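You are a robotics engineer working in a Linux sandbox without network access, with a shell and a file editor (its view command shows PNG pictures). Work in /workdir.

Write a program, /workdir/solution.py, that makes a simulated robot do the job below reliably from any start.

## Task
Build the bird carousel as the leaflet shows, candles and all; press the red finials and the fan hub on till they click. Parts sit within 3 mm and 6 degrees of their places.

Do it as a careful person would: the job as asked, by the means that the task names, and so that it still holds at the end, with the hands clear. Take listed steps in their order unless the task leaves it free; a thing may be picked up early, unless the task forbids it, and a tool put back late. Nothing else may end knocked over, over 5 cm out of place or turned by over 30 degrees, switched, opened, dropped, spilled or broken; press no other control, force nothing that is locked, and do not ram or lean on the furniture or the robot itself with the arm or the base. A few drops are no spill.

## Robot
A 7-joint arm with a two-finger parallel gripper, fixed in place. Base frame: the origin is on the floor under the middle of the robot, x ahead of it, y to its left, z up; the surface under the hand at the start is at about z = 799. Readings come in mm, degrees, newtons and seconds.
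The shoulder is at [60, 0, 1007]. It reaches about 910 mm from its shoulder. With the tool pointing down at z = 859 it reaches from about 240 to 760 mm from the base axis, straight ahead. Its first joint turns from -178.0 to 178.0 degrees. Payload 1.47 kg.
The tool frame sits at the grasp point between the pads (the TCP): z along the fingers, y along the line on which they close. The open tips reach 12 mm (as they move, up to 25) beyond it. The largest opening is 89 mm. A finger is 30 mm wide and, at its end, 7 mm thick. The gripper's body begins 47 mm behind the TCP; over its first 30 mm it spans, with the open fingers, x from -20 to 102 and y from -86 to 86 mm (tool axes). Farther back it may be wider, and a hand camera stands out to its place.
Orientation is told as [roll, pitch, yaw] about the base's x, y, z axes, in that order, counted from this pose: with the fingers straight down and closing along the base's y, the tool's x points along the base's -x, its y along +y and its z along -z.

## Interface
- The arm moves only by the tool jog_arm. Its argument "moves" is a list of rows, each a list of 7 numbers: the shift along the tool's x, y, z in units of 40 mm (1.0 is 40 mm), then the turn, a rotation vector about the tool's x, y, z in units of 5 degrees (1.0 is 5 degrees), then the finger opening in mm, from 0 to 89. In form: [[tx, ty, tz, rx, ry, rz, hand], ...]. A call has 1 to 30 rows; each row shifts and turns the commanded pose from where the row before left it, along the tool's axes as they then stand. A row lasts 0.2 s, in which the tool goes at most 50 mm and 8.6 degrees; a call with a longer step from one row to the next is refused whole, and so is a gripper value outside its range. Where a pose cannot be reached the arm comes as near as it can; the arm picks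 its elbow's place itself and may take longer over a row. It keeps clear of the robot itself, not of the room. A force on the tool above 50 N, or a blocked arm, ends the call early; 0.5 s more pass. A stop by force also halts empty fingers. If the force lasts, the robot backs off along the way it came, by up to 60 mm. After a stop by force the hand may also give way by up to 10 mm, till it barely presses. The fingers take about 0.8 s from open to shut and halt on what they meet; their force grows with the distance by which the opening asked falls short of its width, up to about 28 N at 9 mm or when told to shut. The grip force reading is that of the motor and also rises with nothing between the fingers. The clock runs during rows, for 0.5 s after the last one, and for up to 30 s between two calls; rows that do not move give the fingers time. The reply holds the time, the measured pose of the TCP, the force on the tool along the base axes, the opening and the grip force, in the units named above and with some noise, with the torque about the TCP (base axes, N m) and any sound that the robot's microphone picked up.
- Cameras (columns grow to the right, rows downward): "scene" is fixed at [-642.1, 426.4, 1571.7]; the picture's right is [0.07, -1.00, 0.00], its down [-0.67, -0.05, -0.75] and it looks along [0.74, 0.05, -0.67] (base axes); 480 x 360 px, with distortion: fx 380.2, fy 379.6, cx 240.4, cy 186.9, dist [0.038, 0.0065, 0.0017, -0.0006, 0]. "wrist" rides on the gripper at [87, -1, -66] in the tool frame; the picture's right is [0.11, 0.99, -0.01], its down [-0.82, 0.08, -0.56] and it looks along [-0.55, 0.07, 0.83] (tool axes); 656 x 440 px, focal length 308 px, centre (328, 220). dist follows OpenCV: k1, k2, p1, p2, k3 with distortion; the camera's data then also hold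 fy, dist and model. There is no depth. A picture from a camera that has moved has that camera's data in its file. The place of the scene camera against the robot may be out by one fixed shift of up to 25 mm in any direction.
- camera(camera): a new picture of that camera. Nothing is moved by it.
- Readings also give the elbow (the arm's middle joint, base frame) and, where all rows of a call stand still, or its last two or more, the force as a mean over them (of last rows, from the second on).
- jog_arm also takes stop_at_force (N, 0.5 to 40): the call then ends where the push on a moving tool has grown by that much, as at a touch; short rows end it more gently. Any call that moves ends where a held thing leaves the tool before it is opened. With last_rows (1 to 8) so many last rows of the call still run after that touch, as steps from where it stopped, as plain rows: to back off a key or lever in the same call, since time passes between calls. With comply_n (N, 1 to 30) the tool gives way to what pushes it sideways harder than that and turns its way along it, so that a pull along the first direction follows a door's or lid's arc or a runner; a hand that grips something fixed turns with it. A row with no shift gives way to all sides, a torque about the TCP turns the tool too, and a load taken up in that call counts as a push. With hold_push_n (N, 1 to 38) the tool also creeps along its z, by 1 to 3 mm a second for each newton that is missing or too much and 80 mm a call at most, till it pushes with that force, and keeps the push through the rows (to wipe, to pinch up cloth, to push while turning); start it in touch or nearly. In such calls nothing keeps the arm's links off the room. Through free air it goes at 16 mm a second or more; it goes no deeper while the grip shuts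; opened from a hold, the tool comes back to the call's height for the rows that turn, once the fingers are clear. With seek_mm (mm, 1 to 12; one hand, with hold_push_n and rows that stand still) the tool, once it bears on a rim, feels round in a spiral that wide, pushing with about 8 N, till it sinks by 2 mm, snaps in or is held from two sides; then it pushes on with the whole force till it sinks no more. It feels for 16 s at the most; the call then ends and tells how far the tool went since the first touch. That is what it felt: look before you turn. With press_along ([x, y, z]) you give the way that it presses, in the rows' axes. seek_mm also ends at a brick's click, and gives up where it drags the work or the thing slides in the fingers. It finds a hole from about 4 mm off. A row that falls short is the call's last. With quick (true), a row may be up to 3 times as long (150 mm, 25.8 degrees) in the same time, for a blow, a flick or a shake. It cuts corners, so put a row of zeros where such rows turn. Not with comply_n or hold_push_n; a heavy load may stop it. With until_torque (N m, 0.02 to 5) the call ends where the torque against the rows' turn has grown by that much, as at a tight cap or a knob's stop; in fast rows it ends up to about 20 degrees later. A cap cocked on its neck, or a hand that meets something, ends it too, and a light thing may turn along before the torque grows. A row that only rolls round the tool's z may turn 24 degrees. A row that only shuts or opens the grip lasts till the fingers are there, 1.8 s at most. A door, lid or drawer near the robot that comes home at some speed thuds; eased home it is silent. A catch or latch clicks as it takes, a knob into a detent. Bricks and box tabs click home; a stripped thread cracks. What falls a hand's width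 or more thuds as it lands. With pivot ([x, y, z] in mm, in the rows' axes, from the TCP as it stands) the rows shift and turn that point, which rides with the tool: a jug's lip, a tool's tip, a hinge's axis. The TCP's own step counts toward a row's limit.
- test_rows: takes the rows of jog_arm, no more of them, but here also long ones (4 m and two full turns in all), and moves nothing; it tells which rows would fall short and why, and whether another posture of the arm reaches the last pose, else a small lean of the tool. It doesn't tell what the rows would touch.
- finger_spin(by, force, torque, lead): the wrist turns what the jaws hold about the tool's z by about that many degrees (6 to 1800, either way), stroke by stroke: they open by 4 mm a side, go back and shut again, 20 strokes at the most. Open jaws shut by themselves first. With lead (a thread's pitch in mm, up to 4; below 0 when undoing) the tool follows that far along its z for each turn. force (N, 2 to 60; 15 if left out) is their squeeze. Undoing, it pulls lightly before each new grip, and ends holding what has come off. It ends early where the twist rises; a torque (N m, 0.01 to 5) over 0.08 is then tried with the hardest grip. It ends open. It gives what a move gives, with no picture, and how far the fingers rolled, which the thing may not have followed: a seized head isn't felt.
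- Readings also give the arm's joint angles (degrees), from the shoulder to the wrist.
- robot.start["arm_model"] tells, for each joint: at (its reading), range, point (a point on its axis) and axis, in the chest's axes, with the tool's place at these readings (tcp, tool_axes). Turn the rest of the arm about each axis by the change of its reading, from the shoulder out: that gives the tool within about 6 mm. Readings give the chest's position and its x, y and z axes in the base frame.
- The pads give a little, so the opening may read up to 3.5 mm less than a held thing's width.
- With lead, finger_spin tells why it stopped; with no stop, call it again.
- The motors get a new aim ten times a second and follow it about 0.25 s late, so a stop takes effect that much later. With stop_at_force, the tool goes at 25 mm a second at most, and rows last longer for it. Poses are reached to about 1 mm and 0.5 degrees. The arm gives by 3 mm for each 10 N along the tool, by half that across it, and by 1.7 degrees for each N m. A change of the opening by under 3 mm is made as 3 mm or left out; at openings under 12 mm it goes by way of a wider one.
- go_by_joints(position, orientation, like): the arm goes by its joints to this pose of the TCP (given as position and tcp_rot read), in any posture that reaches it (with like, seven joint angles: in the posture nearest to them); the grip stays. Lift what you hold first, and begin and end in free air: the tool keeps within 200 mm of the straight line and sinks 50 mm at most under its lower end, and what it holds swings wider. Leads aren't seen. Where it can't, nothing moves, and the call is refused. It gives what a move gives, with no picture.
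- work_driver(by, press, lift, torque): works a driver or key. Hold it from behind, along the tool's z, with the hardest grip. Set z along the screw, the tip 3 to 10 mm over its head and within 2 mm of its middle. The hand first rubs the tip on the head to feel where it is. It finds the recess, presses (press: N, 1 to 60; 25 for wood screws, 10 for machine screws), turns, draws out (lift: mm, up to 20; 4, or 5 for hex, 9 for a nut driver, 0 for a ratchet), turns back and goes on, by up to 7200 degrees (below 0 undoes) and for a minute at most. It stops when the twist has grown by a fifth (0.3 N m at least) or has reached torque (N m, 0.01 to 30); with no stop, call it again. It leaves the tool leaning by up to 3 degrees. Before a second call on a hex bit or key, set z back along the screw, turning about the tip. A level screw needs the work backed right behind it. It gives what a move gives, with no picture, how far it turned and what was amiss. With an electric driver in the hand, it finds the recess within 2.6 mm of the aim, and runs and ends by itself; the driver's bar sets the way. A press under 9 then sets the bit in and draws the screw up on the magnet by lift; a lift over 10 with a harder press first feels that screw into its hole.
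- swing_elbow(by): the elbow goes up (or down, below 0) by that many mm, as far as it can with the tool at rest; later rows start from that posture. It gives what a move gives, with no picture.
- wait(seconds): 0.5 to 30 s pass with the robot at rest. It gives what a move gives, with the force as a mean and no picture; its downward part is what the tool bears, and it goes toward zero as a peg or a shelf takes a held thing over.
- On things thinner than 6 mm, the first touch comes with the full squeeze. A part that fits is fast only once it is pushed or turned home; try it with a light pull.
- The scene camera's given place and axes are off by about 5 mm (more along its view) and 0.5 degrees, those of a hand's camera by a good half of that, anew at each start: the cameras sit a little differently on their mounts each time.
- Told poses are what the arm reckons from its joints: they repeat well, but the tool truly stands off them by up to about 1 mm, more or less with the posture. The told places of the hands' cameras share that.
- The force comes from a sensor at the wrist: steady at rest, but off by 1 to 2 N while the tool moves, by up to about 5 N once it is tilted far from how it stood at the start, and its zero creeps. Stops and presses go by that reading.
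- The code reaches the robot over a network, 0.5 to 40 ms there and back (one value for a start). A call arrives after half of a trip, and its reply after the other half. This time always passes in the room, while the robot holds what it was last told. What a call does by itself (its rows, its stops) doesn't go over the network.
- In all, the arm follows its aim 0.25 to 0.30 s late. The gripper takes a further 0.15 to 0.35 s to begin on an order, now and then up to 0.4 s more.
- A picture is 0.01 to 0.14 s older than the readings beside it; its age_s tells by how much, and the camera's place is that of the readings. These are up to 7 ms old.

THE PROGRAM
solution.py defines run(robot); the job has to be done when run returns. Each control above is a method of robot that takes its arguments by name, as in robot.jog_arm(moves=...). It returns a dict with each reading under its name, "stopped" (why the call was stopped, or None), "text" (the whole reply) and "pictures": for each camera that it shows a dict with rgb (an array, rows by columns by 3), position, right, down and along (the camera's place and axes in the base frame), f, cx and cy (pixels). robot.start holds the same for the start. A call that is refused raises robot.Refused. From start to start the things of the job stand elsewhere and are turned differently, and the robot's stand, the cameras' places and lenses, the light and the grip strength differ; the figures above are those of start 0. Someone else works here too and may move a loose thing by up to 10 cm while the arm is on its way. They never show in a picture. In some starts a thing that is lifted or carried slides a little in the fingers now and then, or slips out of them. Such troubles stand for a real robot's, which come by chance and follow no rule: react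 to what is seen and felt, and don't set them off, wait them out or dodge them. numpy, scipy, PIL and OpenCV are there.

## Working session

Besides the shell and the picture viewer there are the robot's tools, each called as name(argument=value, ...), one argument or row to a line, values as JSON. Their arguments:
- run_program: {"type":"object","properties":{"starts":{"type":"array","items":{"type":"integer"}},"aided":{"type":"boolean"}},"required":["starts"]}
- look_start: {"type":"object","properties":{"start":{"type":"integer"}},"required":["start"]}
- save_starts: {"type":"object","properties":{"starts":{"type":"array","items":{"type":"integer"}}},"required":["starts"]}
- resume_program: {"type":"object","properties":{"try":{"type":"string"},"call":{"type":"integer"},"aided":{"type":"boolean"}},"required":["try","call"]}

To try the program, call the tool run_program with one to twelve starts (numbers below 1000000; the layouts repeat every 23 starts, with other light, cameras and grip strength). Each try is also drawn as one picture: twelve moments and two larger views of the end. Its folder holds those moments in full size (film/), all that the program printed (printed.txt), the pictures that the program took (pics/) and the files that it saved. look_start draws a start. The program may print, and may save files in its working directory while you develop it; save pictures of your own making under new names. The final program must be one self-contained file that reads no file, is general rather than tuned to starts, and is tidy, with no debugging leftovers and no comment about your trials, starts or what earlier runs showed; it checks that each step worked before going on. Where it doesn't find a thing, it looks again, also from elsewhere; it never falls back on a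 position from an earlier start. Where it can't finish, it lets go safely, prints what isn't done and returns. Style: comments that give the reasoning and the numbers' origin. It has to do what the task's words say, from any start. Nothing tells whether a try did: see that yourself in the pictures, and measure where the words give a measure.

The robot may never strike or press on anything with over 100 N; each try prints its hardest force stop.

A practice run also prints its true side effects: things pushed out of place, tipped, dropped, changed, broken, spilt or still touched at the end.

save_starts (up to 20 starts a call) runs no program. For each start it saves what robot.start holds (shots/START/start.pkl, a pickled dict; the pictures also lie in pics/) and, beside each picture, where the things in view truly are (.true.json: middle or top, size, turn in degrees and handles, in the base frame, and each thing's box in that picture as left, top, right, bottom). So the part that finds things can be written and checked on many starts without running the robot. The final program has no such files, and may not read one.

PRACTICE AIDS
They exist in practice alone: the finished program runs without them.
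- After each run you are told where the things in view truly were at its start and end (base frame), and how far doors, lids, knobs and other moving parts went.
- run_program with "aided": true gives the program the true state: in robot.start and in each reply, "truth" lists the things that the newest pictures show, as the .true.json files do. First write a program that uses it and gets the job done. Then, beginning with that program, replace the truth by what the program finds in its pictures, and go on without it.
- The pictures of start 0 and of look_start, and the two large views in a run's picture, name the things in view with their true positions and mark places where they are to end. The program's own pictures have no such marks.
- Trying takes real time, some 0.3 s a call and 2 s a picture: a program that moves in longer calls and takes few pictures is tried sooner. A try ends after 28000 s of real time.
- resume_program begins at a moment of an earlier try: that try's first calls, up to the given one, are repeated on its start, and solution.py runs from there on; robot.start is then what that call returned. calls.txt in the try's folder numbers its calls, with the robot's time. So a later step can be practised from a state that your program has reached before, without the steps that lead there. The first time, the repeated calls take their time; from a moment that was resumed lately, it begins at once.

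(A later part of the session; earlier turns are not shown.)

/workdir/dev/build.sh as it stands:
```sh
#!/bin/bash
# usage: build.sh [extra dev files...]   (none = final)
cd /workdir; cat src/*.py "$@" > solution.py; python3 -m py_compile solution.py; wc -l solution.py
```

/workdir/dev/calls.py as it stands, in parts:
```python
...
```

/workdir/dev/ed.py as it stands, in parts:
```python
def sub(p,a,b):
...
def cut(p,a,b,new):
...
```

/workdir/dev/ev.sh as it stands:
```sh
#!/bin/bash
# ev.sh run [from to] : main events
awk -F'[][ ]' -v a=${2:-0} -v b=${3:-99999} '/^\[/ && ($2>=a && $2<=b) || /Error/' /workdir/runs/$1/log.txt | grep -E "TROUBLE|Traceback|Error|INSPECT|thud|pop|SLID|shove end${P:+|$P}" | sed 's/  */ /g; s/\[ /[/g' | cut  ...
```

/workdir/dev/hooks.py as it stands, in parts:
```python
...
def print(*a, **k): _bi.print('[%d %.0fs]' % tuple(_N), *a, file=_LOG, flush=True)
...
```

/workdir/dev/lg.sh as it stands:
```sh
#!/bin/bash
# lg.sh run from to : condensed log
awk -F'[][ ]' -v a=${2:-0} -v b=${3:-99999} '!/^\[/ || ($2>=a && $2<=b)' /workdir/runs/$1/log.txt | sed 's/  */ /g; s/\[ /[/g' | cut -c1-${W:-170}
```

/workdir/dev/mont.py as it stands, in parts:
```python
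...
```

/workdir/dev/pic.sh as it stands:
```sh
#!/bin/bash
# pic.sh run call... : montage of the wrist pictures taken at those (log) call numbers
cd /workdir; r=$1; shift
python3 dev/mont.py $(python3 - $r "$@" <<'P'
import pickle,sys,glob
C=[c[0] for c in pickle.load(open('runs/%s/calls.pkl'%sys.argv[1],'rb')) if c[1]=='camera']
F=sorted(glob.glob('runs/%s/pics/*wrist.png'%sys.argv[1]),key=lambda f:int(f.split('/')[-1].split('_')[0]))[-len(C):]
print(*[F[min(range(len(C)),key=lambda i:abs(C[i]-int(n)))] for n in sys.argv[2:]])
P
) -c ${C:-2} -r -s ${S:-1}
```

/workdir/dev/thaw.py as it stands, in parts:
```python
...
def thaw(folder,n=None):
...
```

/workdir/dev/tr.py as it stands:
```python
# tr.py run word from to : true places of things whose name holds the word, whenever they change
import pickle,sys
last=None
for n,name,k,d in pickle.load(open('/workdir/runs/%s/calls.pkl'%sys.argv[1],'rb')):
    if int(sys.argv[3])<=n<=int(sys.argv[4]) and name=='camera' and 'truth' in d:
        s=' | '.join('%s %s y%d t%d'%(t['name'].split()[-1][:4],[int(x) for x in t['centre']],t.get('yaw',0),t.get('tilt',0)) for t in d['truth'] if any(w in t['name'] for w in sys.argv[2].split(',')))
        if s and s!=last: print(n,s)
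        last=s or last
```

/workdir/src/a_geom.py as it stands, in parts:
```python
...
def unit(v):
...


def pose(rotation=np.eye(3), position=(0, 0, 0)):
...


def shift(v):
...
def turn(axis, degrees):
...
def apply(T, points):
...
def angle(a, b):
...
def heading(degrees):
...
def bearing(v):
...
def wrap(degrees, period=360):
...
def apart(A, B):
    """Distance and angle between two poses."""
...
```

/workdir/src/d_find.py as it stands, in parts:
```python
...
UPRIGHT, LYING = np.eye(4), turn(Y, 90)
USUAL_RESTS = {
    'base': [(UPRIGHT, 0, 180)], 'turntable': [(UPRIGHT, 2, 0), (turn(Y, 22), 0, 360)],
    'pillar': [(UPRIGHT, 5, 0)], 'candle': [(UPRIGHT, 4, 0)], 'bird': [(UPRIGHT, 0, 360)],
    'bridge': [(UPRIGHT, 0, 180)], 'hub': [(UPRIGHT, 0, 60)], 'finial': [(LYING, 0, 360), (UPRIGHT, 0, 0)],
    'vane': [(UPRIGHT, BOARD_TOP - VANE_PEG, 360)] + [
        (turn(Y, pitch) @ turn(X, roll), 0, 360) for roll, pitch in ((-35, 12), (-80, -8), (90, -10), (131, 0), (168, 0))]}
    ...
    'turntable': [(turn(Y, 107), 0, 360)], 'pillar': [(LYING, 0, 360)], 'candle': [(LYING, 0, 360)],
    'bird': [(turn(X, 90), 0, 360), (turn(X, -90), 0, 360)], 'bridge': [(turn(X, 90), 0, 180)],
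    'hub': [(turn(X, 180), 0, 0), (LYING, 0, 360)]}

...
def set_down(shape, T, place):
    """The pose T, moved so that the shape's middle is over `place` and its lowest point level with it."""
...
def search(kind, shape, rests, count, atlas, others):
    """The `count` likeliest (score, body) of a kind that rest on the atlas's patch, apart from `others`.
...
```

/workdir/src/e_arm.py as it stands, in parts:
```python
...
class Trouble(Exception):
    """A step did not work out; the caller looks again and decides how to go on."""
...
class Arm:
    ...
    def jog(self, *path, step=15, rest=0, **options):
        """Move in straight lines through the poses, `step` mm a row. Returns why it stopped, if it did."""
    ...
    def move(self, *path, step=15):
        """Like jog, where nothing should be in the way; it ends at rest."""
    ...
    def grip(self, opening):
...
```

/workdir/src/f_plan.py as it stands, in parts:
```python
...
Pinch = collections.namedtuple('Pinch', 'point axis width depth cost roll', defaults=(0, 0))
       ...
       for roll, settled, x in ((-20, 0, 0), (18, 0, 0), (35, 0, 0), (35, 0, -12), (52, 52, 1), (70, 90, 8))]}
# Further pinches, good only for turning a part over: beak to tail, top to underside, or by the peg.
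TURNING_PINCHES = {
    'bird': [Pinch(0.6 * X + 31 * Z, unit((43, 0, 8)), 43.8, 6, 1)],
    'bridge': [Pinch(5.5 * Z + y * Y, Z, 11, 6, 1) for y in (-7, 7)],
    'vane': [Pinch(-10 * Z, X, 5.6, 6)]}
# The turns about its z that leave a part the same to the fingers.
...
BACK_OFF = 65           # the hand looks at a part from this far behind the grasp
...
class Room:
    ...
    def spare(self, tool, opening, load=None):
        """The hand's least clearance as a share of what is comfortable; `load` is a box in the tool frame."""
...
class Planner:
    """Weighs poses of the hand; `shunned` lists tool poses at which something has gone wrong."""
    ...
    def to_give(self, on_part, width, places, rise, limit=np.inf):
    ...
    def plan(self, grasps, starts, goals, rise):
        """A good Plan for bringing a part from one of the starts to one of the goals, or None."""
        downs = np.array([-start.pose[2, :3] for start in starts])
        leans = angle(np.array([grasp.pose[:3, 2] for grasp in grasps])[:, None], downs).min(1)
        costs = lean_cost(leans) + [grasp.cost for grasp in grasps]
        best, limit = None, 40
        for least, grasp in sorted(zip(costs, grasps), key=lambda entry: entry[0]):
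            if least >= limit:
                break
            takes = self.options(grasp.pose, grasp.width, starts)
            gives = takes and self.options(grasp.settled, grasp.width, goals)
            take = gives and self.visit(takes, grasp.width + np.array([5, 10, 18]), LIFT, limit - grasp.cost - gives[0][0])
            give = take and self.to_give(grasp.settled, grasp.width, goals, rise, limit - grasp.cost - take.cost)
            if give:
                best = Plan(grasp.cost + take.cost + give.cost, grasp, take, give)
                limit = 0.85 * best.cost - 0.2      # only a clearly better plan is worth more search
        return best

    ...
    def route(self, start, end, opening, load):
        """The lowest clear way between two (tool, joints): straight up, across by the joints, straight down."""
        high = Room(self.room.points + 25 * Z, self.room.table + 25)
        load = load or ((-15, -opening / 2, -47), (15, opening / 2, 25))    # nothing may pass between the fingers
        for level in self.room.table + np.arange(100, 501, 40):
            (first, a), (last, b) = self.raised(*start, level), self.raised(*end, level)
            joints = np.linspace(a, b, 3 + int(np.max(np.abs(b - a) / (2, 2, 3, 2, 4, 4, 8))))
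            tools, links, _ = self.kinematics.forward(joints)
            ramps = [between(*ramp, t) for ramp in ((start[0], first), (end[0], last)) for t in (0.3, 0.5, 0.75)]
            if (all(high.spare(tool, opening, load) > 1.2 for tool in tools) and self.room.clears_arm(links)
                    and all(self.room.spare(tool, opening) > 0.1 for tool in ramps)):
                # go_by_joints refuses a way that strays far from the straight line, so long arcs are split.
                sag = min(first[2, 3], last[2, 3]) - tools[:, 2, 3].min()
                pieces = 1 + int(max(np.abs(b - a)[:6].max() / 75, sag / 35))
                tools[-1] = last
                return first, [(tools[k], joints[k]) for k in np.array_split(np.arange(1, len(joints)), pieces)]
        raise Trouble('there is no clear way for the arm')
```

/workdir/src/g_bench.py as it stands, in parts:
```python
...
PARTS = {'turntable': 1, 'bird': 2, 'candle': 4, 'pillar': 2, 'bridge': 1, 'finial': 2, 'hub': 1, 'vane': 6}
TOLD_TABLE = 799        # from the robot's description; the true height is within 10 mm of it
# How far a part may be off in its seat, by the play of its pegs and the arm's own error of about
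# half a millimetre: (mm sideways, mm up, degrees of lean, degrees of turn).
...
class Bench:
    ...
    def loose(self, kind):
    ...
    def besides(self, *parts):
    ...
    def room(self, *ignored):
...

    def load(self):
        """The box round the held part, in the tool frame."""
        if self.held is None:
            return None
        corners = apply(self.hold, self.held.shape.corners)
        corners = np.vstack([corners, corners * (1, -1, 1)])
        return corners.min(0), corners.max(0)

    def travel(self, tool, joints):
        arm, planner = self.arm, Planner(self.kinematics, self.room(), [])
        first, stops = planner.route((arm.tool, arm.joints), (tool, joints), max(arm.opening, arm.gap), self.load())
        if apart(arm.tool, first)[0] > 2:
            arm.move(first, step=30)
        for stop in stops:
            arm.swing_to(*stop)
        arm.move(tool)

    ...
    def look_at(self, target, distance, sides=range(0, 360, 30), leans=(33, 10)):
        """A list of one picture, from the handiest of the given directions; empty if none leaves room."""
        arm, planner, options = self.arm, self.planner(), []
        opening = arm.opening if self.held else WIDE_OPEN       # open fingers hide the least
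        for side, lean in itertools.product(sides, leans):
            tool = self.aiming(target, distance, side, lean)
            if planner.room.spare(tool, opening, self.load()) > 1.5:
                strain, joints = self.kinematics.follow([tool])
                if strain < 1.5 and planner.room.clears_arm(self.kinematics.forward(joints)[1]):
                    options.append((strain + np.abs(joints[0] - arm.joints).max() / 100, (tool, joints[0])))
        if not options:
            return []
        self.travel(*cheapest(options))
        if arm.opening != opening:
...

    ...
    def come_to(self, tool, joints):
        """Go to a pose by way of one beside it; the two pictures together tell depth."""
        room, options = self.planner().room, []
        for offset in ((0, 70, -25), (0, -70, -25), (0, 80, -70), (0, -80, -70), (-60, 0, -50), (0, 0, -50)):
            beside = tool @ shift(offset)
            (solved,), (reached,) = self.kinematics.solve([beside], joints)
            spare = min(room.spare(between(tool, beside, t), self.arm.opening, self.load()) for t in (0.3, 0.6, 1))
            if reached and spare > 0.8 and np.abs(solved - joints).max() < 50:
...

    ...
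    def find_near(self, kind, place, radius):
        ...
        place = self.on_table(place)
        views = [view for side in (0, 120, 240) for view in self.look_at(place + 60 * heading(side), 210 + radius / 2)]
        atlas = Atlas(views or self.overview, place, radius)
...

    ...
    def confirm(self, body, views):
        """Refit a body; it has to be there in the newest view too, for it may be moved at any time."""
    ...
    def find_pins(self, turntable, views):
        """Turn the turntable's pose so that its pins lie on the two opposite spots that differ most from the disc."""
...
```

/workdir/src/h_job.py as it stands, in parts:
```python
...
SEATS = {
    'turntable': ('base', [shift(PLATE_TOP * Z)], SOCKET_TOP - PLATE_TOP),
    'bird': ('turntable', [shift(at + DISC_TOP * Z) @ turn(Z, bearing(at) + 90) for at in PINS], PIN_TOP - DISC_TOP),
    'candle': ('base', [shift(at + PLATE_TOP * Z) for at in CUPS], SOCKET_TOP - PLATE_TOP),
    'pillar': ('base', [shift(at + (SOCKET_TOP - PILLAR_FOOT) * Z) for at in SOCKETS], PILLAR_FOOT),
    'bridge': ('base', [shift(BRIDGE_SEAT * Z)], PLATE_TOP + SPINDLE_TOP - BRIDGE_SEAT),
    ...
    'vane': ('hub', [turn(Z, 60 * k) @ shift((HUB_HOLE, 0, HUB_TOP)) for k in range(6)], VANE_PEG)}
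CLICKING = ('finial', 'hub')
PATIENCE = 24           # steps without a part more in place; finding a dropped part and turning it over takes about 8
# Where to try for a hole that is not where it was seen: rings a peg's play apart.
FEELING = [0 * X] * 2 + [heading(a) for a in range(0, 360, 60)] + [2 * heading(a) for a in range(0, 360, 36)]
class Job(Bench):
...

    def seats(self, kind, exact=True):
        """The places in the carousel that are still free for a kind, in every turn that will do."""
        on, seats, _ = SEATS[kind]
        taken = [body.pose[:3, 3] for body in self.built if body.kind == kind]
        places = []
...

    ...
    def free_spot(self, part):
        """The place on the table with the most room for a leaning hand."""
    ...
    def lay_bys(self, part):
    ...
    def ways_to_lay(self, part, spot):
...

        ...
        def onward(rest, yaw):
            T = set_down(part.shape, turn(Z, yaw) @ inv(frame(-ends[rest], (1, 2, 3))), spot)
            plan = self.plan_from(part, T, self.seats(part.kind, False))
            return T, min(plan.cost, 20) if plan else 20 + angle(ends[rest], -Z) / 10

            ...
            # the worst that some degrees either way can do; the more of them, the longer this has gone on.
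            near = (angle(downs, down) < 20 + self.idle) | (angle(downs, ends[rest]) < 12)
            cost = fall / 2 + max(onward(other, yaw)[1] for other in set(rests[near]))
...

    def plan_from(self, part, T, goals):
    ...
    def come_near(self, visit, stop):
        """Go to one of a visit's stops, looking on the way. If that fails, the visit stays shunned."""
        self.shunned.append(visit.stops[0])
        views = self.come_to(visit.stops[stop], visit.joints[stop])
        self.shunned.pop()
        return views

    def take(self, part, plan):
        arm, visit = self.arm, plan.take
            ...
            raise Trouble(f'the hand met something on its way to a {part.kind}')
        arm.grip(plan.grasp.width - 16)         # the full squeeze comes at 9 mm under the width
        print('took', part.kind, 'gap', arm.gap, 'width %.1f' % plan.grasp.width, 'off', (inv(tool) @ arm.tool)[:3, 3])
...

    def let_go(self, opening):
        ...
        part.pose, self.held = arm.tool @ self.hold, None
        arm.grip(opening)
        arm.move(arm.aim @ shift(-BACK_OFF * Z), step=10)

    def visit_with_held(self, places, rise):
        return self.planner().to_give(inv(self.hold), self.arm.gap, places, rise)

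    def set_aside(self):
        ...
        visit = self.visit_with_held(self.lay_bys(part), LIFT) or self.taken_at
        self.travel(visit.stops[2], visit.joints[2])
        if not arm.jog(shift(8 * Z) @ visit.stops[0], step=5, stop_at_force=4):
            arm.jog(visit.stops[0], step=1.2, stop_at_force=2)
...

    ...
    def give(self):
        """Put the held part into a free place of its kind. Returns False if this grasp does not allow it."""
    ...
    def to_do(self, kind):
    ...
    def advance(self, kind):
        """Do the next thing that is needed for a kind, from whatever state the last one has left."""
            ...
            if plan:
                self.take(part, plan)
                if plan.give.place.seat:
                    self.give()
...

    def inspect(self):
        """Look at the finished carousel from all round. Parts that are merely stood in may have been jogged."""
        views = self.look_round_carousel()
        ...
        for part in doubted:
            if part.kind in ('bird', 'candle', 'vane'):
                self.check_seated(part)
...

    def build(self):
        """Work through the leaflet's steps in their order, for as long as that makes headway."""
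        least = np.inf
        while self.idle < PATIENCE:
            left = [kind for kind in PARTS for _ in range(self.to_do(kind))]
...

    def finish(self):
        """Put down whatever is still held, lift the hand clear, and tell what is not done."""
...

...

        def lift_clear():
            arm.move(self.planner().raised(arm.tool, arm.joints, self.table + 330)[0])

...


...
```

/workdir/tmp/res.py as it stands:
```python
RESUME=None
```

View /workdir/tmp/m.png

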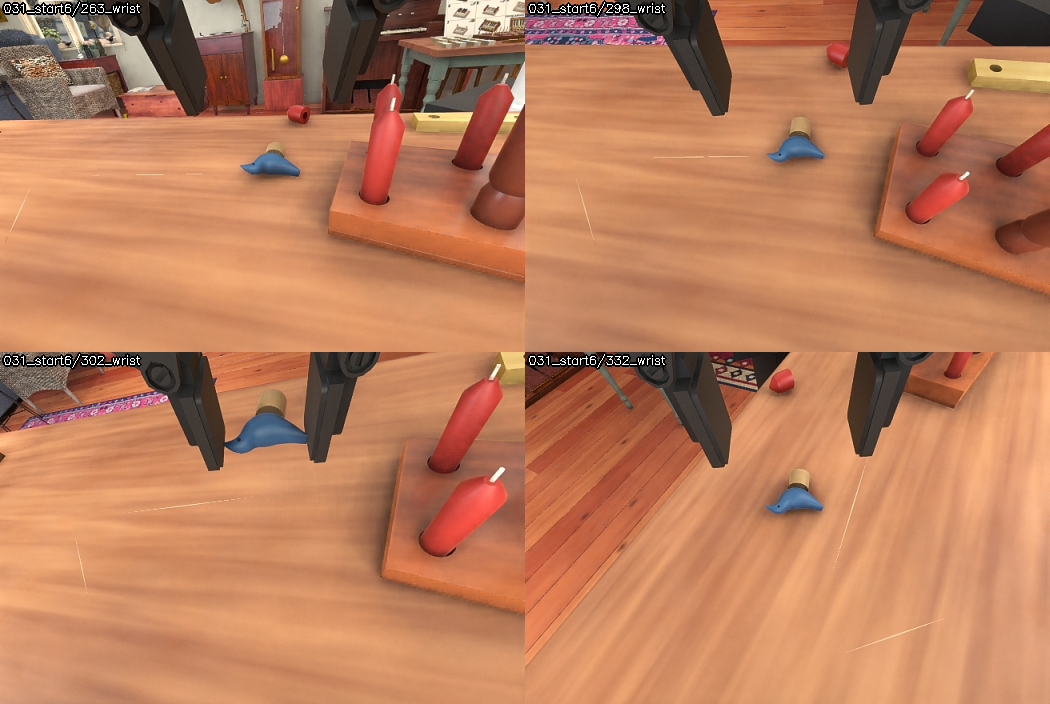

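```bash
cd /workdir && P='search bird' W=170 dev/ev.sh 031_start12 200 400; python3 dev/tr.py 031_start12 bird 205 400 | tail -4; P='search turn' W=170 dev/ev.sh 031_start3 60 260;  python3 dev/tr.py 031_start3 turn 60 260; python3 dev/calls.py 031_start12 211 213 | cut -c1-120;  python3 dev/calls.py 031_start3 79 79 | cut -c1-120; P='search (pill|cand|vane|fini)' W=120 dev/ev.sh 031_start5 340 1000
```

```text
[202 414s] search bird r60 1.3s ['0.74 [641. -121. 813.] t1']
[213 464s] TEXT jog_arm heard: thud | stopped in row 2: the held thing left the tool; the commanded pose is now the measured one
[213 464s] TROUBLE stopped in row 2: the held thing left the tool; the commanded pose is now the measured one
[242 494s] search bird r600 1.2s ['0.23 [-188. 385. 812.] t0', '0.16 [-215. 395. 812.] t0']
[254 510s] search bird r120 0.9s ['0.41 [625. -131. 801.] t90']
[254 510s] search bird r600 6.1s ['0.46 [625. -131. 801.] t90', '0.29 [-164. 316. 801.] t90', '0.27 [-146. 323. 819.] t90', '0.23 [-193. 395. 831.] t0']
[266 527s] search bird r40 0.9s ['0.40 [625. -131. 801.] t90']
[277 546s] search bird r40 0.3s []
[285 552s] search bird r40 0.3s []
[285 552s] TROUBLE a bird was not found
[313 581s] search bird r600 1.2s ['0.16 [-197. 396. 813.] t0', '0.12 [-214. 390. 813.] t0']
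[325 595s] search bird r120 0.8s ['0.41 [625. -131. 801.] t90']
[325 595s] search bird r600 6.2s ['0.46 [625. -131. 801.] t90', '0.23 [-162. 316. 801.] t90', '0.23 [-149. 316. 819.] t90', '0.21 [-225. 424. 831.] t0']
[337 612s] search bird r40 0.9s ['0.39 [625. -131. 801.] t90']
[348 626s] search bird r40 0.3s []
[356 634s] search bird r40 0.2s []
[356 634s] TROUBLE a bird was not found
[385 664s] search bird r600 1.2s ['0.23 [626. -133. 812.] t0', '0.19 [-187. 386. 812.] t0']
[397 678s] search bird r120 0.9s ['0.43 [626. -131. 801.] t90']
206 bird [641, -121, 813] y-109 t0 | bird [205, 379, 857] y-172 t0
212 bird [640, -121, 858] y-109 t0 | bird [205, 379, 857] y-172 t0
218 bird [625, -131, 802] y-158 t87 | bird [205, 379, 857] y-172 t0
[62 73s] search turntable r600 2.5s ['0.72 [520. 258. 894.] t0']
[79 119s] TROUBLE stopped in row 6: the held thing left the tool; the commanded pose is now the measured one
[109 149s] search turntable r600 3.6s ['0.23 [324. 328. 884.] t21', '0.22 [318. 294. 885.] t23']
[121 168s] search turntable r120 2.3s ['0.20 [313. 301. 901.] t24']
[121 168s] search turntable r600 11.2s ['0.42 [316. 293. 905.] t27', '0.21 [-246. 293. 883.] t22', '0.21 [348. 296. 902.] t21', '0.20 [-250. 291. 884.] t22']
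[133 190s] search turntable r40 2.5s ['0.26 [318. 295. 904.] t25']
[162 221s] search turntable r40 1.4s ['0.14 [-283. 270. 835.] t108']
[186 247s] search turntable r40 2.4s ['0.23 [377. 332. 902.] t22']
[186 247s] TROUBLE a turntable was not found
[214 278s] search turntable r600 3.2s ['0.26 [378. 338. 886.] t22', '0.25 [346. 316. 884.] t23']
[226 296s] search turntable r120 4.5s ['0.77 [377. 336. 902.] t22']
62 turn [521, 258, 894] y28 t0 | pill [601, 207, 881] y98 t0 | pill [636, 169, 881] y-34 t0
73 turn [521, 258, 938] y28 t0 | pill [601, 207, 881] y98 t0 | pill [636, 169, 881] y-34 t0
78 turn [384, 372, 983] y138 t0 | pill [601, 207, 881] y98 t0 | pill [636, 169, 881] y-34 t0
84 turn [313, 290, 906] y132 t31 | pill [601, 207, 881] y98 t0 | pill [636, 169, 881] y-34 t0
125 turn [315, 287, 906] y133 t32 | pill [601, 207, 881] y98 t0 | pill [636, 169, 881] y-34 t0
137 turn [300, 352, 905] y142 t39 | pill [601, 207, 881] y98 t0 | pill [636, 169, 881] y-34 t0
178 turn [300, 349, 905] y140 t39 | pill [601, 207, 881] y98 t0 | pill [636, 169, 881] y-34 t0
182 turn [377, 336, 902] y149 t22 | pill [601, 207, 881] y98 t0 | pill [636, 169, 881] y-34 t0
236 turn [377, 335, 948] y149 t22 | pill [601, 207, 881] y98 t0 | pill [636, 169, 881] y-34 t0
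241 turn [320, 251, 982] y138 t0 | pill [601, 207, 881] y98 t0 | pill [636, 169, 881] y-34 t0
243 turn [342, 317, 957] y138 t0 | pill [601, 207, 881] y98 t0 | pill [636, 169, 881] y-34 t0
250 turn [342, 317, 909] y138 t0 | pill [601, 207, 881] y98 t0 | pill [636, 169, 881] y-34 t0
211 jog r7 [-22.1 0.1 -39.2 -0. -0. 0. ] pos[634.9, -137.5, 872.6] rot[-0.3, -29.4, 71.5] J[-25. 30. 2. 94. 33. 62. 68.]
213 jog r2 [-10. 0.8 -17.4 0.2 0. -0.6] pos[634.2, -137.7, 892.9] rot[-0.6, -29.4, 72.0] J[-25. 29. 2. 94. 32. 64. 69.] 
79 jog r6 [ -0. -70. 25. 0. -0. 0.] pos[342.3, 316.3, 1052.2] rot[0.0, 0.1, -36.7] J[ 39. -11. 8. 114. 2. 76. -96.] F[0.
[348 602s] TROUBLE stopped in row 6: the held thing left the tool; the commanded pose is now the measured one
[532 871s] search vane r30 2.2s ['0.81 [48. 503. 813.] t24']
[662 1066s] search vane r30 2.2s ['0.74 [183. 427. 808.] t169']
[693 1148s] search vane r60 2.3s ['0.82 [642. 55. 808.] t169']
[705 1162s] search vane r30 2.5s ['0.81 [642. 55. 808.] t169']
[736 1231s] search vane r60 2.2s ['0.82 [642. 56. 808.] t169']
[748 1246s] search vane r30 2.3s ['0.80 [642. 56. 807.] t169']
[779 1316s] search vane r60 2.1s ['0.82 [645. 58. 807.] t169']
[791 1330s] search vane r30 2.1s ['0.80 [645. 58. 807.] t169']
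[822 1401s] search vane r60 2.1s ['0.82 [644. 58. 808.] t169']
[834 1414s] search vane r30 2.1s ['0.77 [644. 58. 808.] t169']
[865 1483s] search vane r60 2.0s ['0.83 [643. 57. 807.] t169']
[877 1494s] search vane r30 2.0s ['0.79 [643. 57. 808.] t169']
[908 1569s] search vane r60 1.8s ['0.80 [637. 62. 808.] t169']
[920 1581s] search vane r30 1.8s ['0.79 [637. 62. 807.] t168']
[934 1632s] TROUBLE stopped in row 5: the held thing left the tool; the commanded pose is now the measured one
[961 1662s] search vane r600 5.5s ['0.79 [651. 8. 807.] t80', '0.33 [171. 657. 813.] t178']
[973 1680s] search vane r30 1.9s ['0.82 [651. 9. 807.] t79']
```

```bash
cd /workdir && W=200 dev/lg.sh 031_start5 662 935 | grep -E "PLAN.*ASIDE|took|held v" | awk 'NR%4!=1' | cut -c1-150 | head -14; python3 dev/tr.py 031_start5 vane 662 700 | sed 's/vane \[[0-9]*, [0-9]*, 98[0-9]\] y-\?[0-9]* t[0-9]* *|\?//g' | cut -c1-150; ls runs/031_start5/snap{6,7}* | tr '\n' ' ' | sed 's/runs.031_start5.//g'
```

```text
[662 1066s] PLAN 1.8s ASIDE grasp [0. 4.87 -29.03] z[0. -0.26 0.97] yaw -90.0 w 6.1 costs 0.0 0.0 32.2 lean 4 11 open 18 [74. -1. 0. 142. 7. 38. -79.]
[670 1110s] took vane gap 6.5 width 6.1 off [0.34 -0.88 0.34]
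[672 1112s] held vane m 0.82 gap 6.5 foot [0.18 -0.11 0.14] r [0.05 -0.98 -0.11] 
[705 1162s] PLAN 2.2s ASIDE grasp [0. 4.87 -29.03] z[0. -0.26 0.97] yaw -90.0 w 6.1 costs 0.0 0.0 31.5 lean 4 11 open 18 [3. 24. 0. 107. 4. 51. -115.]
[713 1202s] took vane gap 6.5 width 6.1 off [0.41 -0.46 -0.13]
[715 1204s] held vane m 0.77 gap 6.5 foot [0.11 -0.09 -0.04] r [-0.43 -0.26 -0.25] 
[748 1246s] PLAN 2.2s ASIDE grasp [0. 4.87 -29.03] z[0. -0.26 0.97] yaw -90.0 w 6.1 costs 0.0 0.0 31.5 lean 4 11 open 18 [3. 24. 0. 107. 4. 50. -114.]
[756 1287s] took vane gap 6.5 width 6.1 off [-0.21 0.03 0.41]
[758 1289s] held vane m 0.75 gap 6.5 foot [-0.13 -0.22 -0.19] r [-0.46 -0.49 -0.3 ] 
[791 1330s] PLAN 2.2s ASIDE grasp [0. 4.87 -29.03] z[0. -0.26 0.97] yaw -90.0 w 6.1 costs 0.0 0.5 31.5 lean 4 11 open 18 [2. 30. 0. 97. 2. 57. -159.] 
[799 1371s] took vane gap 6.5 width 6.1 off [-0.14 -0.1 -0.05]
[801 1373s] held vane m 0.78 gap 6.5 foot [0.02 -0.24 0.24] r [-0.59 -0.52 0.23] 
[834 1414s] PLAN 2.1s ASIDE grasp [0. 4.87 -29.03] z[0. -0.26 0.97] yaw -90.0 w 6.1 costs 0.0 0.6 31.5 lean 4 11 open 18 [2. 30. 0. 97. 2. 57. -159.] 
[842 1455s] took vane gap 6.5 width 6.1 off [-1.35 -0.12 0.07]
662   vane [171, 653, 818] y138 t0 | vane [183, 427, 807] y58 t168 |  
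672   vane [171, 653, 818] y138 t0 | vane [183, 427, 853] y58 t168 |  
685   vane [171, 653, 818] y138 t0 | vane [642, 55, 807] y25 t168 |  
snap60.pkl snap620.pkl snap650.pkl snap672.pkl snap693.pkl snap715.pkl snap736.pkl snap758.pkl snap779.pkl 
```

```bash
cd /workdir && cat > tmp/a.py <<'E'
exec(open('/workdir/dev/thaw.py').read())
b=thaw('031_start5',693); part=[x for x in b.loose('vane') if x.pose[2,2]<0][0]
print(b.idle,b.scale,[round(bearing(p.pose[:3,0])) for p in b.seats('vane')])
spot=b.free_spot(part); print(spot)
L=b.lay_bys(part)
D=np.array([-p.pose[2,:3] for p in L]); C=np.array([p.cost for p in L])
roll=np.degrees(np.arctan2(-D[:,1],-D[:,2])); pitch=np.degrees(np.arcsin(D[:,0]))
print('   ',*['%3d'%r for r in range(-180,180,15)])
for p in range(-75,76,15):
    print('%3d'%p,*['%3d'%C[(abs(wrap(roll-r,360))<7.5)&(abs(pitch-p)<7.5)].min(initial=99) for r in range(-180,180,15)])
for tilt,_,_ in USUAL_RESTS['vane'][1:]:
    out=[]
    for yaw in range(0,360,45):
        pl=b.plan_from(part,set_down(part.shape,turn(Z,yaw)@tilt,spot),b.seats('vane',False)); out.append(round(pl.cost,1) if pl else None)
    print(-tilt[2,:3],*out)
E
python3 tmp/a.py
```

```text
2 1.083977345860362 [37, 157]
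[640.1   59.82 795.15]
    -180 -165 -150 -135 -120 -105 -90 -75 -60 -45 -30 -15   0  15  30  45  60  75  90 105 120 135 150 165
-75  99  31  99  43  43  99  43  99  34  35  99  23  99  24  23  99  40  99  42  99  43  99  31  45
-60  43  44  43  43  42  41  32  33  34  35  36  24  36  24  41  40  39  38  37  42  44  44  43  44
-45  41  41  41  42  40  30  29  30  33  34  34  35  35  14  40  39  37  36  34  37  37  42  42  41
-30  38  38  38  38  37  26  27  26  30  31  32   9   9  12  38  37  33  32  33  34  33  39  39  37
-15  33  34  33  33  33  23  23  23  26  27   5   6   5   9  35  33  31  28  28  29  31  34  35  34
  0  32  34  35  35  25  24  24  23  23  22   0   1   1   2   6  31  30  30  29  30  29  31  31  31
 15  35  39  40  41  39  30  30  28  26  22   0   0   1   4   8  35  36  36  36  35  33  33  32  35
 30  41  42  44  46  44  35  35  34  30   8   3   5   7  10  13  40  40  41  41  40  41  39  38  40
 45  46  47  49  49  48  47  38  35  35  11  10   9  11  12  17  19  44  46  45  45  45  45  44  45
 60  50  50  50  51  49  49  40  39  38  15  14  15  15  19  19  45  46  48  51  50  50  49  48  49
 75  53  99  52  53  51  99  51  99  50  51  21  99  47  99  47  99  51  47  52  52  52  99  52  99
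[ 0.21  0.56 -0.8 ] 4.4 5.0 5.0 4.4 4.4 3.9 5.0 5.0
[-0.14  0.98 -0.17] None None None None None None None None
[-0.17 -0.98 -0.  ] None 21.2 8.1 8.1 8.1 8.1 8.1 10.6
[-0.   -0.75  0.66] None None None None None None None None
[-0.   -0.21  0.98] None None None None None None None None
```

```bash
cd /workdir && cat dev/ed.py; W=150 dev/lg.sh 031_start7 95 232 | grep -E "PLAN.*(seat|ASIDE)|took|held b|seated|lower|short|TROUB" | cut -c1-140; python3 dev/tr.py 031_start7 bird,turn 95 232 | cut -c1-120 | awk 'NR%2'
```

```text
def sub(p,a,b):
    p='/workdir/'+p; s=open(p).read(); assert s.count(a)>=1,(p,a); open(p,'w').write(s.replace(a,b))
def cut(p,a,b,new):
    p='/workdir/'+p; s=open(p).read(); i=s.index(a); j=s.index(b,i) if b else len(s); open(p,'w').write(s[:i]+new+s[j:])
[111 197s] PLAN 2.5s seat grasp [18.32 0. 32.61] z[-0.5 0. -0.87] yaw 0.0 w 15.7 costs 1.8 3.7 3.3 lean 30 30 open 18 [3. 31. 0. 104. 42. 26
[111 197s] PLAN 3.8s seat grasp [18.32 0. 32.61] z[-0.5 0. -0.87] yaw 0.0 w 15.7 costs 1.8 0.8 3.3 lean 30 30 open 18 [-10. 50. 0. 65. 24. 8
[119 219s] took bird gap 15.6 width 15.7 off [-0.52 0.53 0.17]
[121 221s] held bird m 0.71 gap 15.6 foot [0.05 -0.08 -0.11] r [0.69 0.23 -0.21] 
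[128 232s] held bird m 0.70 gap 15.6 foot [-0.16 0.11 0.1 ] r [0.14 -0.35 0.58] 
[131 239s] lower bird 0 [0. 0.] before [-0.26 0.15 12.24] after [-0.16 0.45 0.14] entry 8.7 False
[132 239s] short 0.3428932133305125
[141 252s] seated bird [-0.3 0.09 -0.13] [-0.05 -0.2 16.78]
[146 259s] seated bird [-0.35 0.1 -0.13] [-0.07 -0.41 17.5 ]
[150 264s] seated bird [-0.34 0.11 -0.08] [-0.05 -0.55 17.79]
[154 269s] seated bird [-0.16 0.1 -0.1 ] [-0.01 -0.67 18.17]
[154 269s] TROUBLE a bird did not stay in its place
[154 269s] PLAN 2.5s seat grasp [18.32 0. 32.61] z[-0.5 0. -0.87] yaw 0.0 w 15.7 costs 1.8 1.0 3.5 lean 30 30 open 18 [3. 31. 0. 104. 42. 26
[154 269s] PLAN 1.1s seat grasp [-19.05 0. 31.11] z[0.5 0. -0.87] yaw 180.0 w 15.7 costs 3.4 2.8 2.5 lean 31 30 open 10 [27. 3. 0. 132. 39. 
[163 290s] took bird gap 15.6 width 15.7 off [-0.54 0.76 0.99]
[165 292s] held bird m 0.60 gap 15.6 foot [-0.13 -0.02 -0.21] r [0.58 0.05 0.34] 
[172 302s] held bird m 0.69 gap 15.6 foot [0.06 0.2 0. ] r [-0.5 0.13 -0.52] 
[177 309s] lower bird 0 [0. 0.] before [-0.64 -0.53 10.24] after [-0.29 0.12 11.27] entry 8.7 True
[179 310s] held bird m 0.48 gap 14.8 foot [5.32 1.18 8.95] r [-9.85 -2.3 -12.92] SLID
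[182 316s] lower bird 1 [0. 0.] before [0.01 -0. 11.35] after [-0.14 0.2 1.25] entry 8.7 False
[184 318s] short 1.0510796411722367
[193 330s] seated bird [0.26 0.19 0.04] [0.03 -0. -0.42]
[193 330s] PLAN 1.3s seat grasp [-19.05 0. 31.11] z[0.5 0. -0.87] yaw 180.0 w 15.7 costs 3.4 3.5 2.5 lean 31 30 open 10 [27. 3. 0. 132. 39. 
[193 330s] PLAN 1.0s ASIDE grasp [-11.49 0. 32.01] z[0.5 0. -0.87] yaw 180.0 w 15.7 costs 0.2 3.1 2.5 lean 31 31 open 5 [28. 3. 0. 132. 40. 
[193 330s] PLAN 4.0s ASIDE grasp [-11.49 0. 32.01] z[0.5 0. -0.87] yaw 180.0 w 15.7 costs 0.2 3.1 0.8 lean 31 28 open 5 [28. 3. 0. 132. 40. 
[202 375s] took bird gap 15.6 width 15.7 off [-1.26 0.5 0.14]
[204 377s] held bird m 0.67 gap 15.6 foot [1.08 1.39 -2.66] r [-7.44 7. -3.43] SLID
[229 415s] PLAN 4.5s seat grasp [-19.05 0. 31.11] z[0.5 0. -0.87] yaw 180.0 w 15.7 costs 3.4 2.3 2.5 lean 30 30 open 18 [0. 20. 0. 123. 50. 
103 turn [361, 292, 896] y104 t0 | bird [659, 0, 825] y-64 t0 | bird [721, 77, 825] y-140 t0 | pill [541, 168, 871] y95 
126 turn [361, 292, 896] y104 t0 | bird [451, 329, 931] y104 t1 | bird [721, 77, 825] y-140 t0 | pill [541, 168, 871] y9
135 turn [361, 292, 896] y106 t0 | bird [387, 300, 866] y104 t0 | bird [721, 77, 825] y-140 t0 | pill [541, 168, 871] y9
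165 turn [361, 292, 896] y101 t0 | bird [387, 298, 866] y120 t0 | bird [721, 77, 870] y-141 t1 | pill [541, 168, 871] y9
172 turn [361, 292, 896] y101 t0 | bird [387, 298, 866] y120 t0 | bird [387, 298, 909] y101 t0 | pill [541, 168, 871] y9
187 turn [360, 292, 896] y105 t0 | bird [386, 300, 866] y104 t0 | bird [406, 238, 832] y127 t89 | pill [541, 168, 871] y
219 turn [360, 292, 896] y109 t0 | bird [658, -1, 825] y21 t0 | bird [406, 238, 832] y127 t89 | pill [541, 168, 871] y95
```

```bash
cd /workdir && python3 dev/calls.py 031_start7 131 141 | cut -c1-170;  python3 dev/tr.py 031_start7 bird,turnt 128 146 | cut -c1-80; python3 dev/tr.py 031_start7 bird 219 330 | cut -c1-80;  P='took|search b|PLAN.*(seat|ASIDE)' dev/ev.sh 031_start7 225 330; C=3 S=0.55 dev/pic.sh 031_start7 128 135 141
```

```text
131 jog r10 [ 5.8 -0.1 10.1 0. 0. 0. ] pos[382.0, 316.4, 880.3] rot[0.8, -30.1, -75.4] J[ 51. 17. 5. 111. -25. 74. -37.] F[-0.3, -0.2, 0.0] g15.6
132 jog r1 [ 0.6 0.1 -0.2 0. 0. 0. ] pos[382.0, 317.4, 880.5] rot[0.8, -30.1, -75.4] J[ 51. 17. 5. 111. -25. 74. -37.] F[-0.1, -0.3, 0.3] g15.6
133 jog r3 [-0. 0. 0. 0. 0. 0.] pos[382.0, 317.4, 880.5] rot[0.8, -30.1, -75.4] J[ 51. 17. 5. 111. -25. 74. -37.] F[-0.1, -0.2, 0.2] g19.6
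134 jog r8 [ -0. 0. -65. 0. 0. 0.] pos[372.4, 349.0, 936.9] rot[0.9, -30.1, -75.3] J[ 53. 17. 7. 101. -23. 84. -38.] F[0.1, -0.2, -0.3] g19.6
136 jog r6 [ -64.5 1.5 -114. -0.2 0. -0.1] pos[372.5, 349.6, 1068.3] rot[0.9, -30.1, -75.4] J[ 53. 14. 8. 83. -23. 104. -45.] F[0.0, 0.0, 0.0] g19.6
137 go_ r1 [ 38. -24. 0. 130. 9. 56. -26.] pos[381.4, 284.4, 1067.6] rot[0.2, 20.1, -120.0] J[ 38. -24. 1. 130. 9. 56. -26.] F[-0.2, -0.2, 0.2] g19.6
138 jog r1 [ 0. -0. 0. 0. 0. 0.] pos[381.6, 284.3, 1067.9] rot[0.3, 20.0, -119.9] J[ 38. -24. 1. 130. 9. 56. -26.] F[0.0, -0.2, 0.3] g19.6
139 jog r7 [-28.1 -0.6 77.1 0.3 -0. 0.1] pos[379.9, 284.7, 985.2] rot[-0.3, 20.0, -120.1] J[ 38. -21. 1. 141. 11. 42. -28.] F[0.1, -0.2, 0.4] g19.6
140 jog r3 [ 0. 0. 0. 0. -0. -0.] pos[380.9, 284.5, 985.8] rot[-0.3, 20.1, -120.1] J[ 38. -21. 1. 141. 11. 42. -28.] F[0.0, -0.2, 0.3] g88.8
128 turn [361, 292, 896] y104 t0 | bird [387, 299, 909] y104 t1 | bird [721, 77,
135 turn [361, 292, 896] y106 t0 | bird [387, 300, 866] y104 t0 | bird [721, 77,
141 turn [361, 292, 896] y101 t0 | bird [387, 298, 866] y120 t0 | bird [721, 77,
219 bird [658, -1, 825] y21 t0 | bird [406, 238, 832] y127 t89
240 bird [657, -1, 871] y21 t0 | bird [406, 238, 832] y127 t89
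245 bird [264, 278, 931] y-76 t0 | bird [406, 238, 832] y127 t89
247 bird [335, 284, 910] y-76 t0 | bird [406, 238, 832] y127 t89
255 bird [335, 282, 866] y-71 t0 | bird [406, 238, 832] y127 t89
[229 415s] search bird r60 0.9s ['0.79 [657. -1. 826.] t0']
[229 415s] PLAN 4.5s seat grasp [-19.05 0. 31.11] z[0.5 0. -0.87] yaw 180.0 w 15.7 costs 3.4 2.3 2.5 lean 30 30 open 18 [0. 20. 0.
[238 434s] took bird gap 15.6 width 15.7 off [0.2 0.13 -0.17]
[261 468s] PLAN 1.2s seat grasp [3.39 0. 51.8 ] z[-0.26 0. -0.97] yaw 0.0 w 11.9 costs 0.0 0.1 0.1 lean 15 15 open 18 [2. 18. 0. 1
[270 484s] took candle gap 11.5 width 11.9 off [-1.12 -0.25 1.02]
[285 505s] PLAN 1.0s seat grasp [-3.39 0. 51.8 ] z[0.26 0. -0.97] yaw 180.0 w 11.9 costs 0.0 0.4 0.1 lean 15 15 open 18 [15. 1. 0.
[293 518s] took candle gap 12.0 width 11.9 off [-1.39 -0.17 -1.15]
[310 545s] PLAN 0.8s seat grasp [-3.39 0. 51.8 ] z[0.26 0. -0.97] yaw 180.0 w 11.9 costs 0.0 0.3 0.1 lean 15 15 open 18 [10. 5. 0.
[319 564s] took candle gap 11.5 width 11.9 off [-0.61 -0.55 0.16]
```

View /workdir/tmp/m.png

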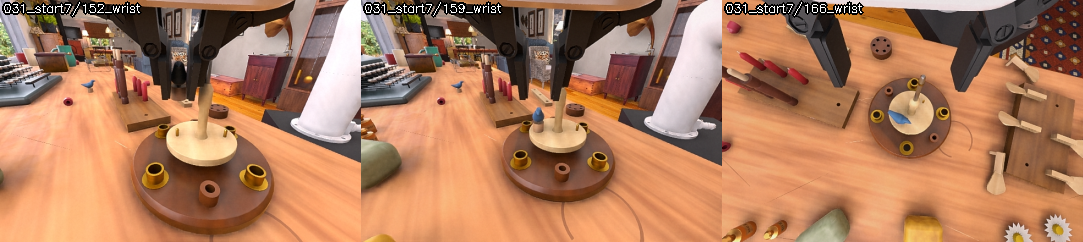

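```bash
cd /workdir && cat > tmp/e.py <<'E'
exec(open('/workdir/dev/ed.py').read())
# rests
sub('src/d_find.py',"""    'bird': [(turn(X, 90), 0, 360), (turn(X, -90), 0, 360)], 'bridge': [(turn(X, 90), 0, 180)],
    'hub': [(turn(X, 180), 0, 0), (LYING, 0, 360)]}""",
"""    'bird': [(turn(Y, -12) @ turn(X, roll), 0, 360) for roll in (-90, 90)], 'bridge': [(turn(X, 90), 0, 180)],
    'hub': [(turn(X, 180), 0, 0), (LYING, 0, 360)], 'vane': [(turn(Y, -90), 0, 360)]}""")
# bird pinch
sub('src/f_plan.py',"""# Further pinches, good only for turning a part over: beak to tail, top to underside, or by the peg.
TURNING_PINCHES = {
    'bird': [Pinch(0.6 * X + 31 * Z, unit((43, 0, 8)), 43.8, 6, 1)],""",
"""# Further pinches, good only for turning a part over: beak to tail, top to underside, or by the peg.
# A fallen bird lies with its tail on the table, so there the pinch is askew, to keep both fingers level.
TURNING_PINCHES = {
    'bird': [Pinch(np.array([0.6, -1.6 * side, 31]), unit((43, 8 * side, 8)), 43.7, 6 - 2 * abs(side), 1 + abs(side))
             for side in (0, -1, 1)],""")
sub('src/f_plan.py',"best, limit = None, 40","best, limit = None, np.inf")
sub('src/f_plan.py',"""                limit = 0.85 * best.cost - 0.2      # only a clearly better plan is worth more search""",
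"""                # Only a clearly better plan is worth more search.
                limit = best.cost - 0.15 * (best.cost - give.place.cost) - 0.2""")
sub('src/f_plan.py','''"""The lowest clear way between two (tool, joints): straight up, across by the joints, straight down."""''',
'''"""The lowest clear way between two (tool, joints), or None: straight up, across by the joints, straight down."""''')
sub('src/f_plan.py',"""        load = load or ((-15, -opening / 2, -47), (15, opening / 2, 25))    # nothing may pass between the fingers
""","")
sub('src/f_plan.py',"""        raise Trouble('there is no clear way for the arm')
""","""        return None
""")
cut('src/g_bench.py','    def load(self):','        if apart(arm.tool, first)','''    def load(self, opening):
        """The box round the held part in the tool frame, or else that between the fingers, where nothing may pass."""
        if self.held is None:
            return (-15, -opening / 2, -47), (15, opening / 2, 25)
        corners = apply(self.hold, self.held.shape.corners)
        corners = np.vstack([corners, corners * (1, -1, 1)])
        return corners.min(0), corners.max(0)

    def travel(self, tool, joints):
        arm, planner = self.arm, Planner(self.kinematics, self.room(), [])
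        opening = max(arm.opening, arm.gap)
        for _ in range(5):
            route = planner.route((arm.tool, arm.joints), (tool, joints), opening, self.load(opening))
            if route:
                break
            # Higher up there is more room, and on its way the arm may find itself an easier posture.
            arm.jog(shift(np.clip(self.table + ALOFT - arm.tool[2, 3], 0, 60) * Z) @ arm.tool, step=5, stop_at_force=5)
        else:
            raise Trouble('there is no clear way for the arm')
        first, stops = route
''')
sub('src/g_bench.py',"planner.room.spare(tool, opening, self.load()) > 1.5","planner.room.spare(tool, opening, self.load(opening)) > 1.5")
sub('src/g_bench.py',"""        room, options = self.planner().room, []
        for offset""","""        room, opening, options = self.planner().room, self.arm.opening, []
        for offset""")
sub('src/g_bench.py',"self.arm.opening, self.load()) for t in (0.3, 0.6, 1))","opening, self.load(opening)) for t in (0.25, 0.5, 0.75, 1))")
sub('src/g_bench.py',"self.table + 330","self.table + ALOFT")
sub('src/h_job.py',"self.table + 330","self.table + ALOFT")
sub('src/g_bench.py',"# How far a part may be off","ALOFT = 330             # at this height over the table the hand clears the carousel by its own length\n# How far a part may be off")
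sub('src/g_bench.py',"""        views = [view for side in (0, 120, 240) for view in self.look_at(place + 60 * heading(side), 210 + radius / 2)]""",
"""        distance = radius / 2 + 180 + max(self.shapes[kind].high[2], 30)     # the fingers must clear it, were it on end
        views = [view for side in (0, 120, 240) for view in self.look_at(place + 60 * heading(side), distance)]""")
# seats
sub('src/h_job.py','''    def seats(self, kind, exact=True):
        """The places in the carousel that are still free for a kind, in every turn that will do."""
        on, seats, _ = SEATS[kind]
        taken = [body.pose[:3, 3] for body in self.built if body.kind == kind]''','''    def seats(self, part, exact=True):
        """The places in the carousel that are still free for a part, in every turn that will do."""
        kind = part.kind
        on, seats, _ = SEATS[kind]
        taken = [body.pose[:3, 3] for body in self.besides(part) if body.kind == kind]''')
sub('src/h_job.py',"self.seats(part.kind","self.seats(part")
sub('src/h_job.py',"""            near = (angle(downs, down) < 20 + self.idle) | (angle(downs, ends[rest]) < 12)""",
"""            margin = min(20 + self.idle, 10 + 2 * angle(down, ends[rest]))
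            near = (angle(downs, down) < margin) | (angle(downs, ends[rest]) < 12)""")
sub('src/h_job.py',"20 + angle(ends[rest], -Z) / 10","20 + angle(ends[rest], -Z) / 6")
cut('src/h_job.py','    def take(self, part, plan):',"        arm.grip(plan.grasp.width - 16)",'''    def reach_for(self, part, plan):
        """Lay the open fingers round a part. Returns the plan, made anew if from close by it lies otherwise, and the tool pose."""
        arm = self.arm
        for _ in range(3):
            arm.opening, on_part = plan.take.opening, inv(part.pose) @ plan.take.stops[0]
            views = self.come_near(plan.take, 1)
            self.confirm(part, views)
            tool = part.pose @ on_part
            if part.kind == 'turntable':
                self.find_pins(part, views)
            print('reach spare %.2f' % self.room(part).spare(tool, arm.opening))
            if self.room(part).spare(tool, arm.opening) > -0.3:     # the arm's give takes up a graze of 1 mm
                arm.jog(tool, step=5, stop_at_force=6)
                return plan, tool
            plan = self.plan(part)
            if plan is None:
                break
        raise Trouble(f'a {part.kind} lies more awkwardly than it seemed')

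    def take(self, part, plan, tool):
        arm, visit = self.arm, plan.take
        self.shunned.append(tool)
        if apart(arm.tool, tool)[0] > 3:
            raise Trouble(f'the hand met something on its way to a {part.kind}')
''')
sub('src/h_job.py',"""                self.take(part, plan)
""","""                plan, tool = self.reach_for(part, plan)
                self.take(part, plan, tool)
""")
sub('src/h_job.py',"""        arm.grip(opening)
        arm.move(arm.aim @ shift(-BACK_OFF""","""        arm.grip(max(opening, arm.gap + 4))
        arm.move(arm.aim @ shift(-BACK_OFF""")
sub('src/h_job.py',"""        return self.planner().to_give(inv(self.hold), self.arm.gap, places, rise)""",
"""        \"\"\"Where nothing else will do, as between two vanes, the fingers may graze something as they open.\"\"\"
        planner, on_part = self.planner(), inv(self.hold)
        return planner.to_give(on_part, self.arm.gap, places, rise) or planner.to_give(on_part, self.arm.gap - 4, places, rise)""")
sub('src/h_job.py',"""        self.travel(visit.stops[2], visit.joints[2])
        if not arm.jog(shift(8""","""        self.shunned.append(visit.stops[0])
        self.travel(visit.stops[2], visit.joints[2])
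        self.shunned.pop()
        if not arm.jog(shift(8""")
sub('src/h_job.py','''Look at the finished carousel from all round.''','''Look at the carousel from all round.''')
cut('src/h_job.py',"        least = np.inf\n        while self.idle","    def finish",'''        least, step = np.inf, None
        while self.idle < PATIENCE:
            left = [kind for kind in PARTS for _ in range(self.to_do(kind))]
            least, self.idle = min(least, len(left)), 0 if len(left) < least else self.idle + 1
            try:
                if step in STOOD_IN and step not in left:
                    self.inspect()
                if not left:
                    return
                step = left[0]
                self.advance(step)
            except (Trouble, self.arm.robot.Refused) as trouble:
                print(f'Looking again: {trouble}.')

''')
sub('src/h_job.py',"if part.kind in ('bird', 'candle', 'vane'):","if part.kind in STOOD_IN:")
sub('src/h_job.py',"CLICKING = ('finial', 'hub')\n","CLICKING = ('finial', 'hub')\nSTOOD_IN = ('bird', 'candle', 'vane')      # nothing holds these down, and they can be set right at any time\n")
E
python3 tmp/e.py; cat > tmp/a.py <<'E'
exec(open('/workdir/dev/thaw.py').read())
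def show(b,part):
    t=time.time(); r=b.plan(part)
    print(b.idle,'none' if r is None else ('seat' if r.give.place.seat else 'aside',r.grasp.pose[:3,3],r.grasp.pose[:3,2],r.grasp.pose[:3,1],np.array([r.grasp.cost,r.take.cost,r.give.cost,r.give.place.cost]),'lean',round(angle(r.take.stops[0][:3,2],-Z)),round(angle(r.give.stops[0][:3,2],-Z)),'down',-r.give.place.pose[2,:3], r.take.opening-r.grasp.width),round(time.time()-t))
b=thaw('031_start5',693); show(b,[x for x in b.loose('vane') if x.pose[2,2]<0][0])
for run,n in (('031_start6',233),('031_start6',458),('031_start12',405)):
    try: b=thaw(run,n)
    except Exception as e: print(e); continue
    p=b.loose('bird')[0]; print(p.pose[2]); show(b,p)
E
python3 tmp/a.py 2>&1 | sed 's/array//g'; ls runs/031_start12/snap* | sed 's/runs.031_start12.snap//; s/.pkl//' | tr '\n' ' '
```

```text
2 ('aside', ([  0.  ,  -4.87, -29.03]), ([0.  , 0.26, 0.97]), ([1., 0., 0.]), ([ 0.  ,  0.28, 32.67, 31.48]), 'lean', 26, 51, 'down', ([-0.1 ,  0.91,  0.41]), np.float64(18.0)) 161
[  0.2   -0.98   0.01 807.18]
4 ('aside', ([  3.  , -20.06,  36.63]), ([-0.12,  0.95, -0.29]), ([0.97, 0.18, 0.18]), ([2.  , 6.15, 4.6 , 0.67]), 'lean', 17, 74, 'down', ([ 0.03,  0.  , -1.  ]), np.float64(5.0)) 88
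[Errno 2] No such file or directory: '/workdir/runs/031_start6/snap458.pkl'
[Errno 2] No such file or directory: '/workdir/runs/031_start12/snap405.pkl'
106 117 138 169 180 202 212 213 242 285 313 356 385 397 404 430 440 441 469 481 49 491 513 520 545 555 577 587 609 642 75 85 
```

```bash
cd /workdir && sed -i 's/np.array(\[0.6, -1.6 \* side, 31\])/np.array([0.6, 1.6 * side, 31])/' src/f_plan.py && cat dev/mk1.sh dev/x_one.py; ls runs/031_start6/snap* | sed 's/runs.031_start6.snap//; s/.pkl//' | tr '\n' ' '; grep -c refused runs/031_start6/calls.txt; grep -c REFUSED runs/031_start6/log.txt runs/031_start12/log.txt; sed -n 172,175p runs/031_start6/calls.txt | cut -c1-100; tail -1 runs/031_start6/calls.txt | cut -c1-100
```

```text
#!/bin/bash
# mk1.sh try call steps -> dev build that does only so many advance() steps from a snapshot
cd /workdir; echo "RESUME=('/workdir/runs/$1',$2); STEPS=$3" > tmp/res.py
dev/build.sh dev/hooks.py tmp/res.py dev/x_one.py
def run(robot):
    r=_Robot(robot); b=_thaw(*RESUME,r)
    try:
        for _ in range(STEPS):
            try: b.advance([k for k in PARTS if b.to_do(k)][0]); b.idle+=1
            except Trouble: pass
    except Exception: print(_tb.format_exc()); _bi.print('CRASH')
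    _pk.dump(r.calls,open('calls.pkl','wb')); _pk.dump(_IMS,open('ims.pkl','wb')); _pk.dump(_HELD,open('held.pkl','wb')); _snap(b)
127 140 173 201 226 233 258 268 290 300 322 332 354 364 386 396 418 428 450 457 482 492 514 524 546 556 579 60 85 95 97 0
runs/031_start6/log.txt:0
runs/031_start12/log.txt:0
172 283.5 s jog_arm
173 283.5 s camera
174 288.4 s jog_arm
175 290.8 s go_by_joints
579 1172.0 s jog_arm
```

```bash
cd /workdir && dev/mk1.sh 031_start6 173 6
```

```text
2204 solution.py
```

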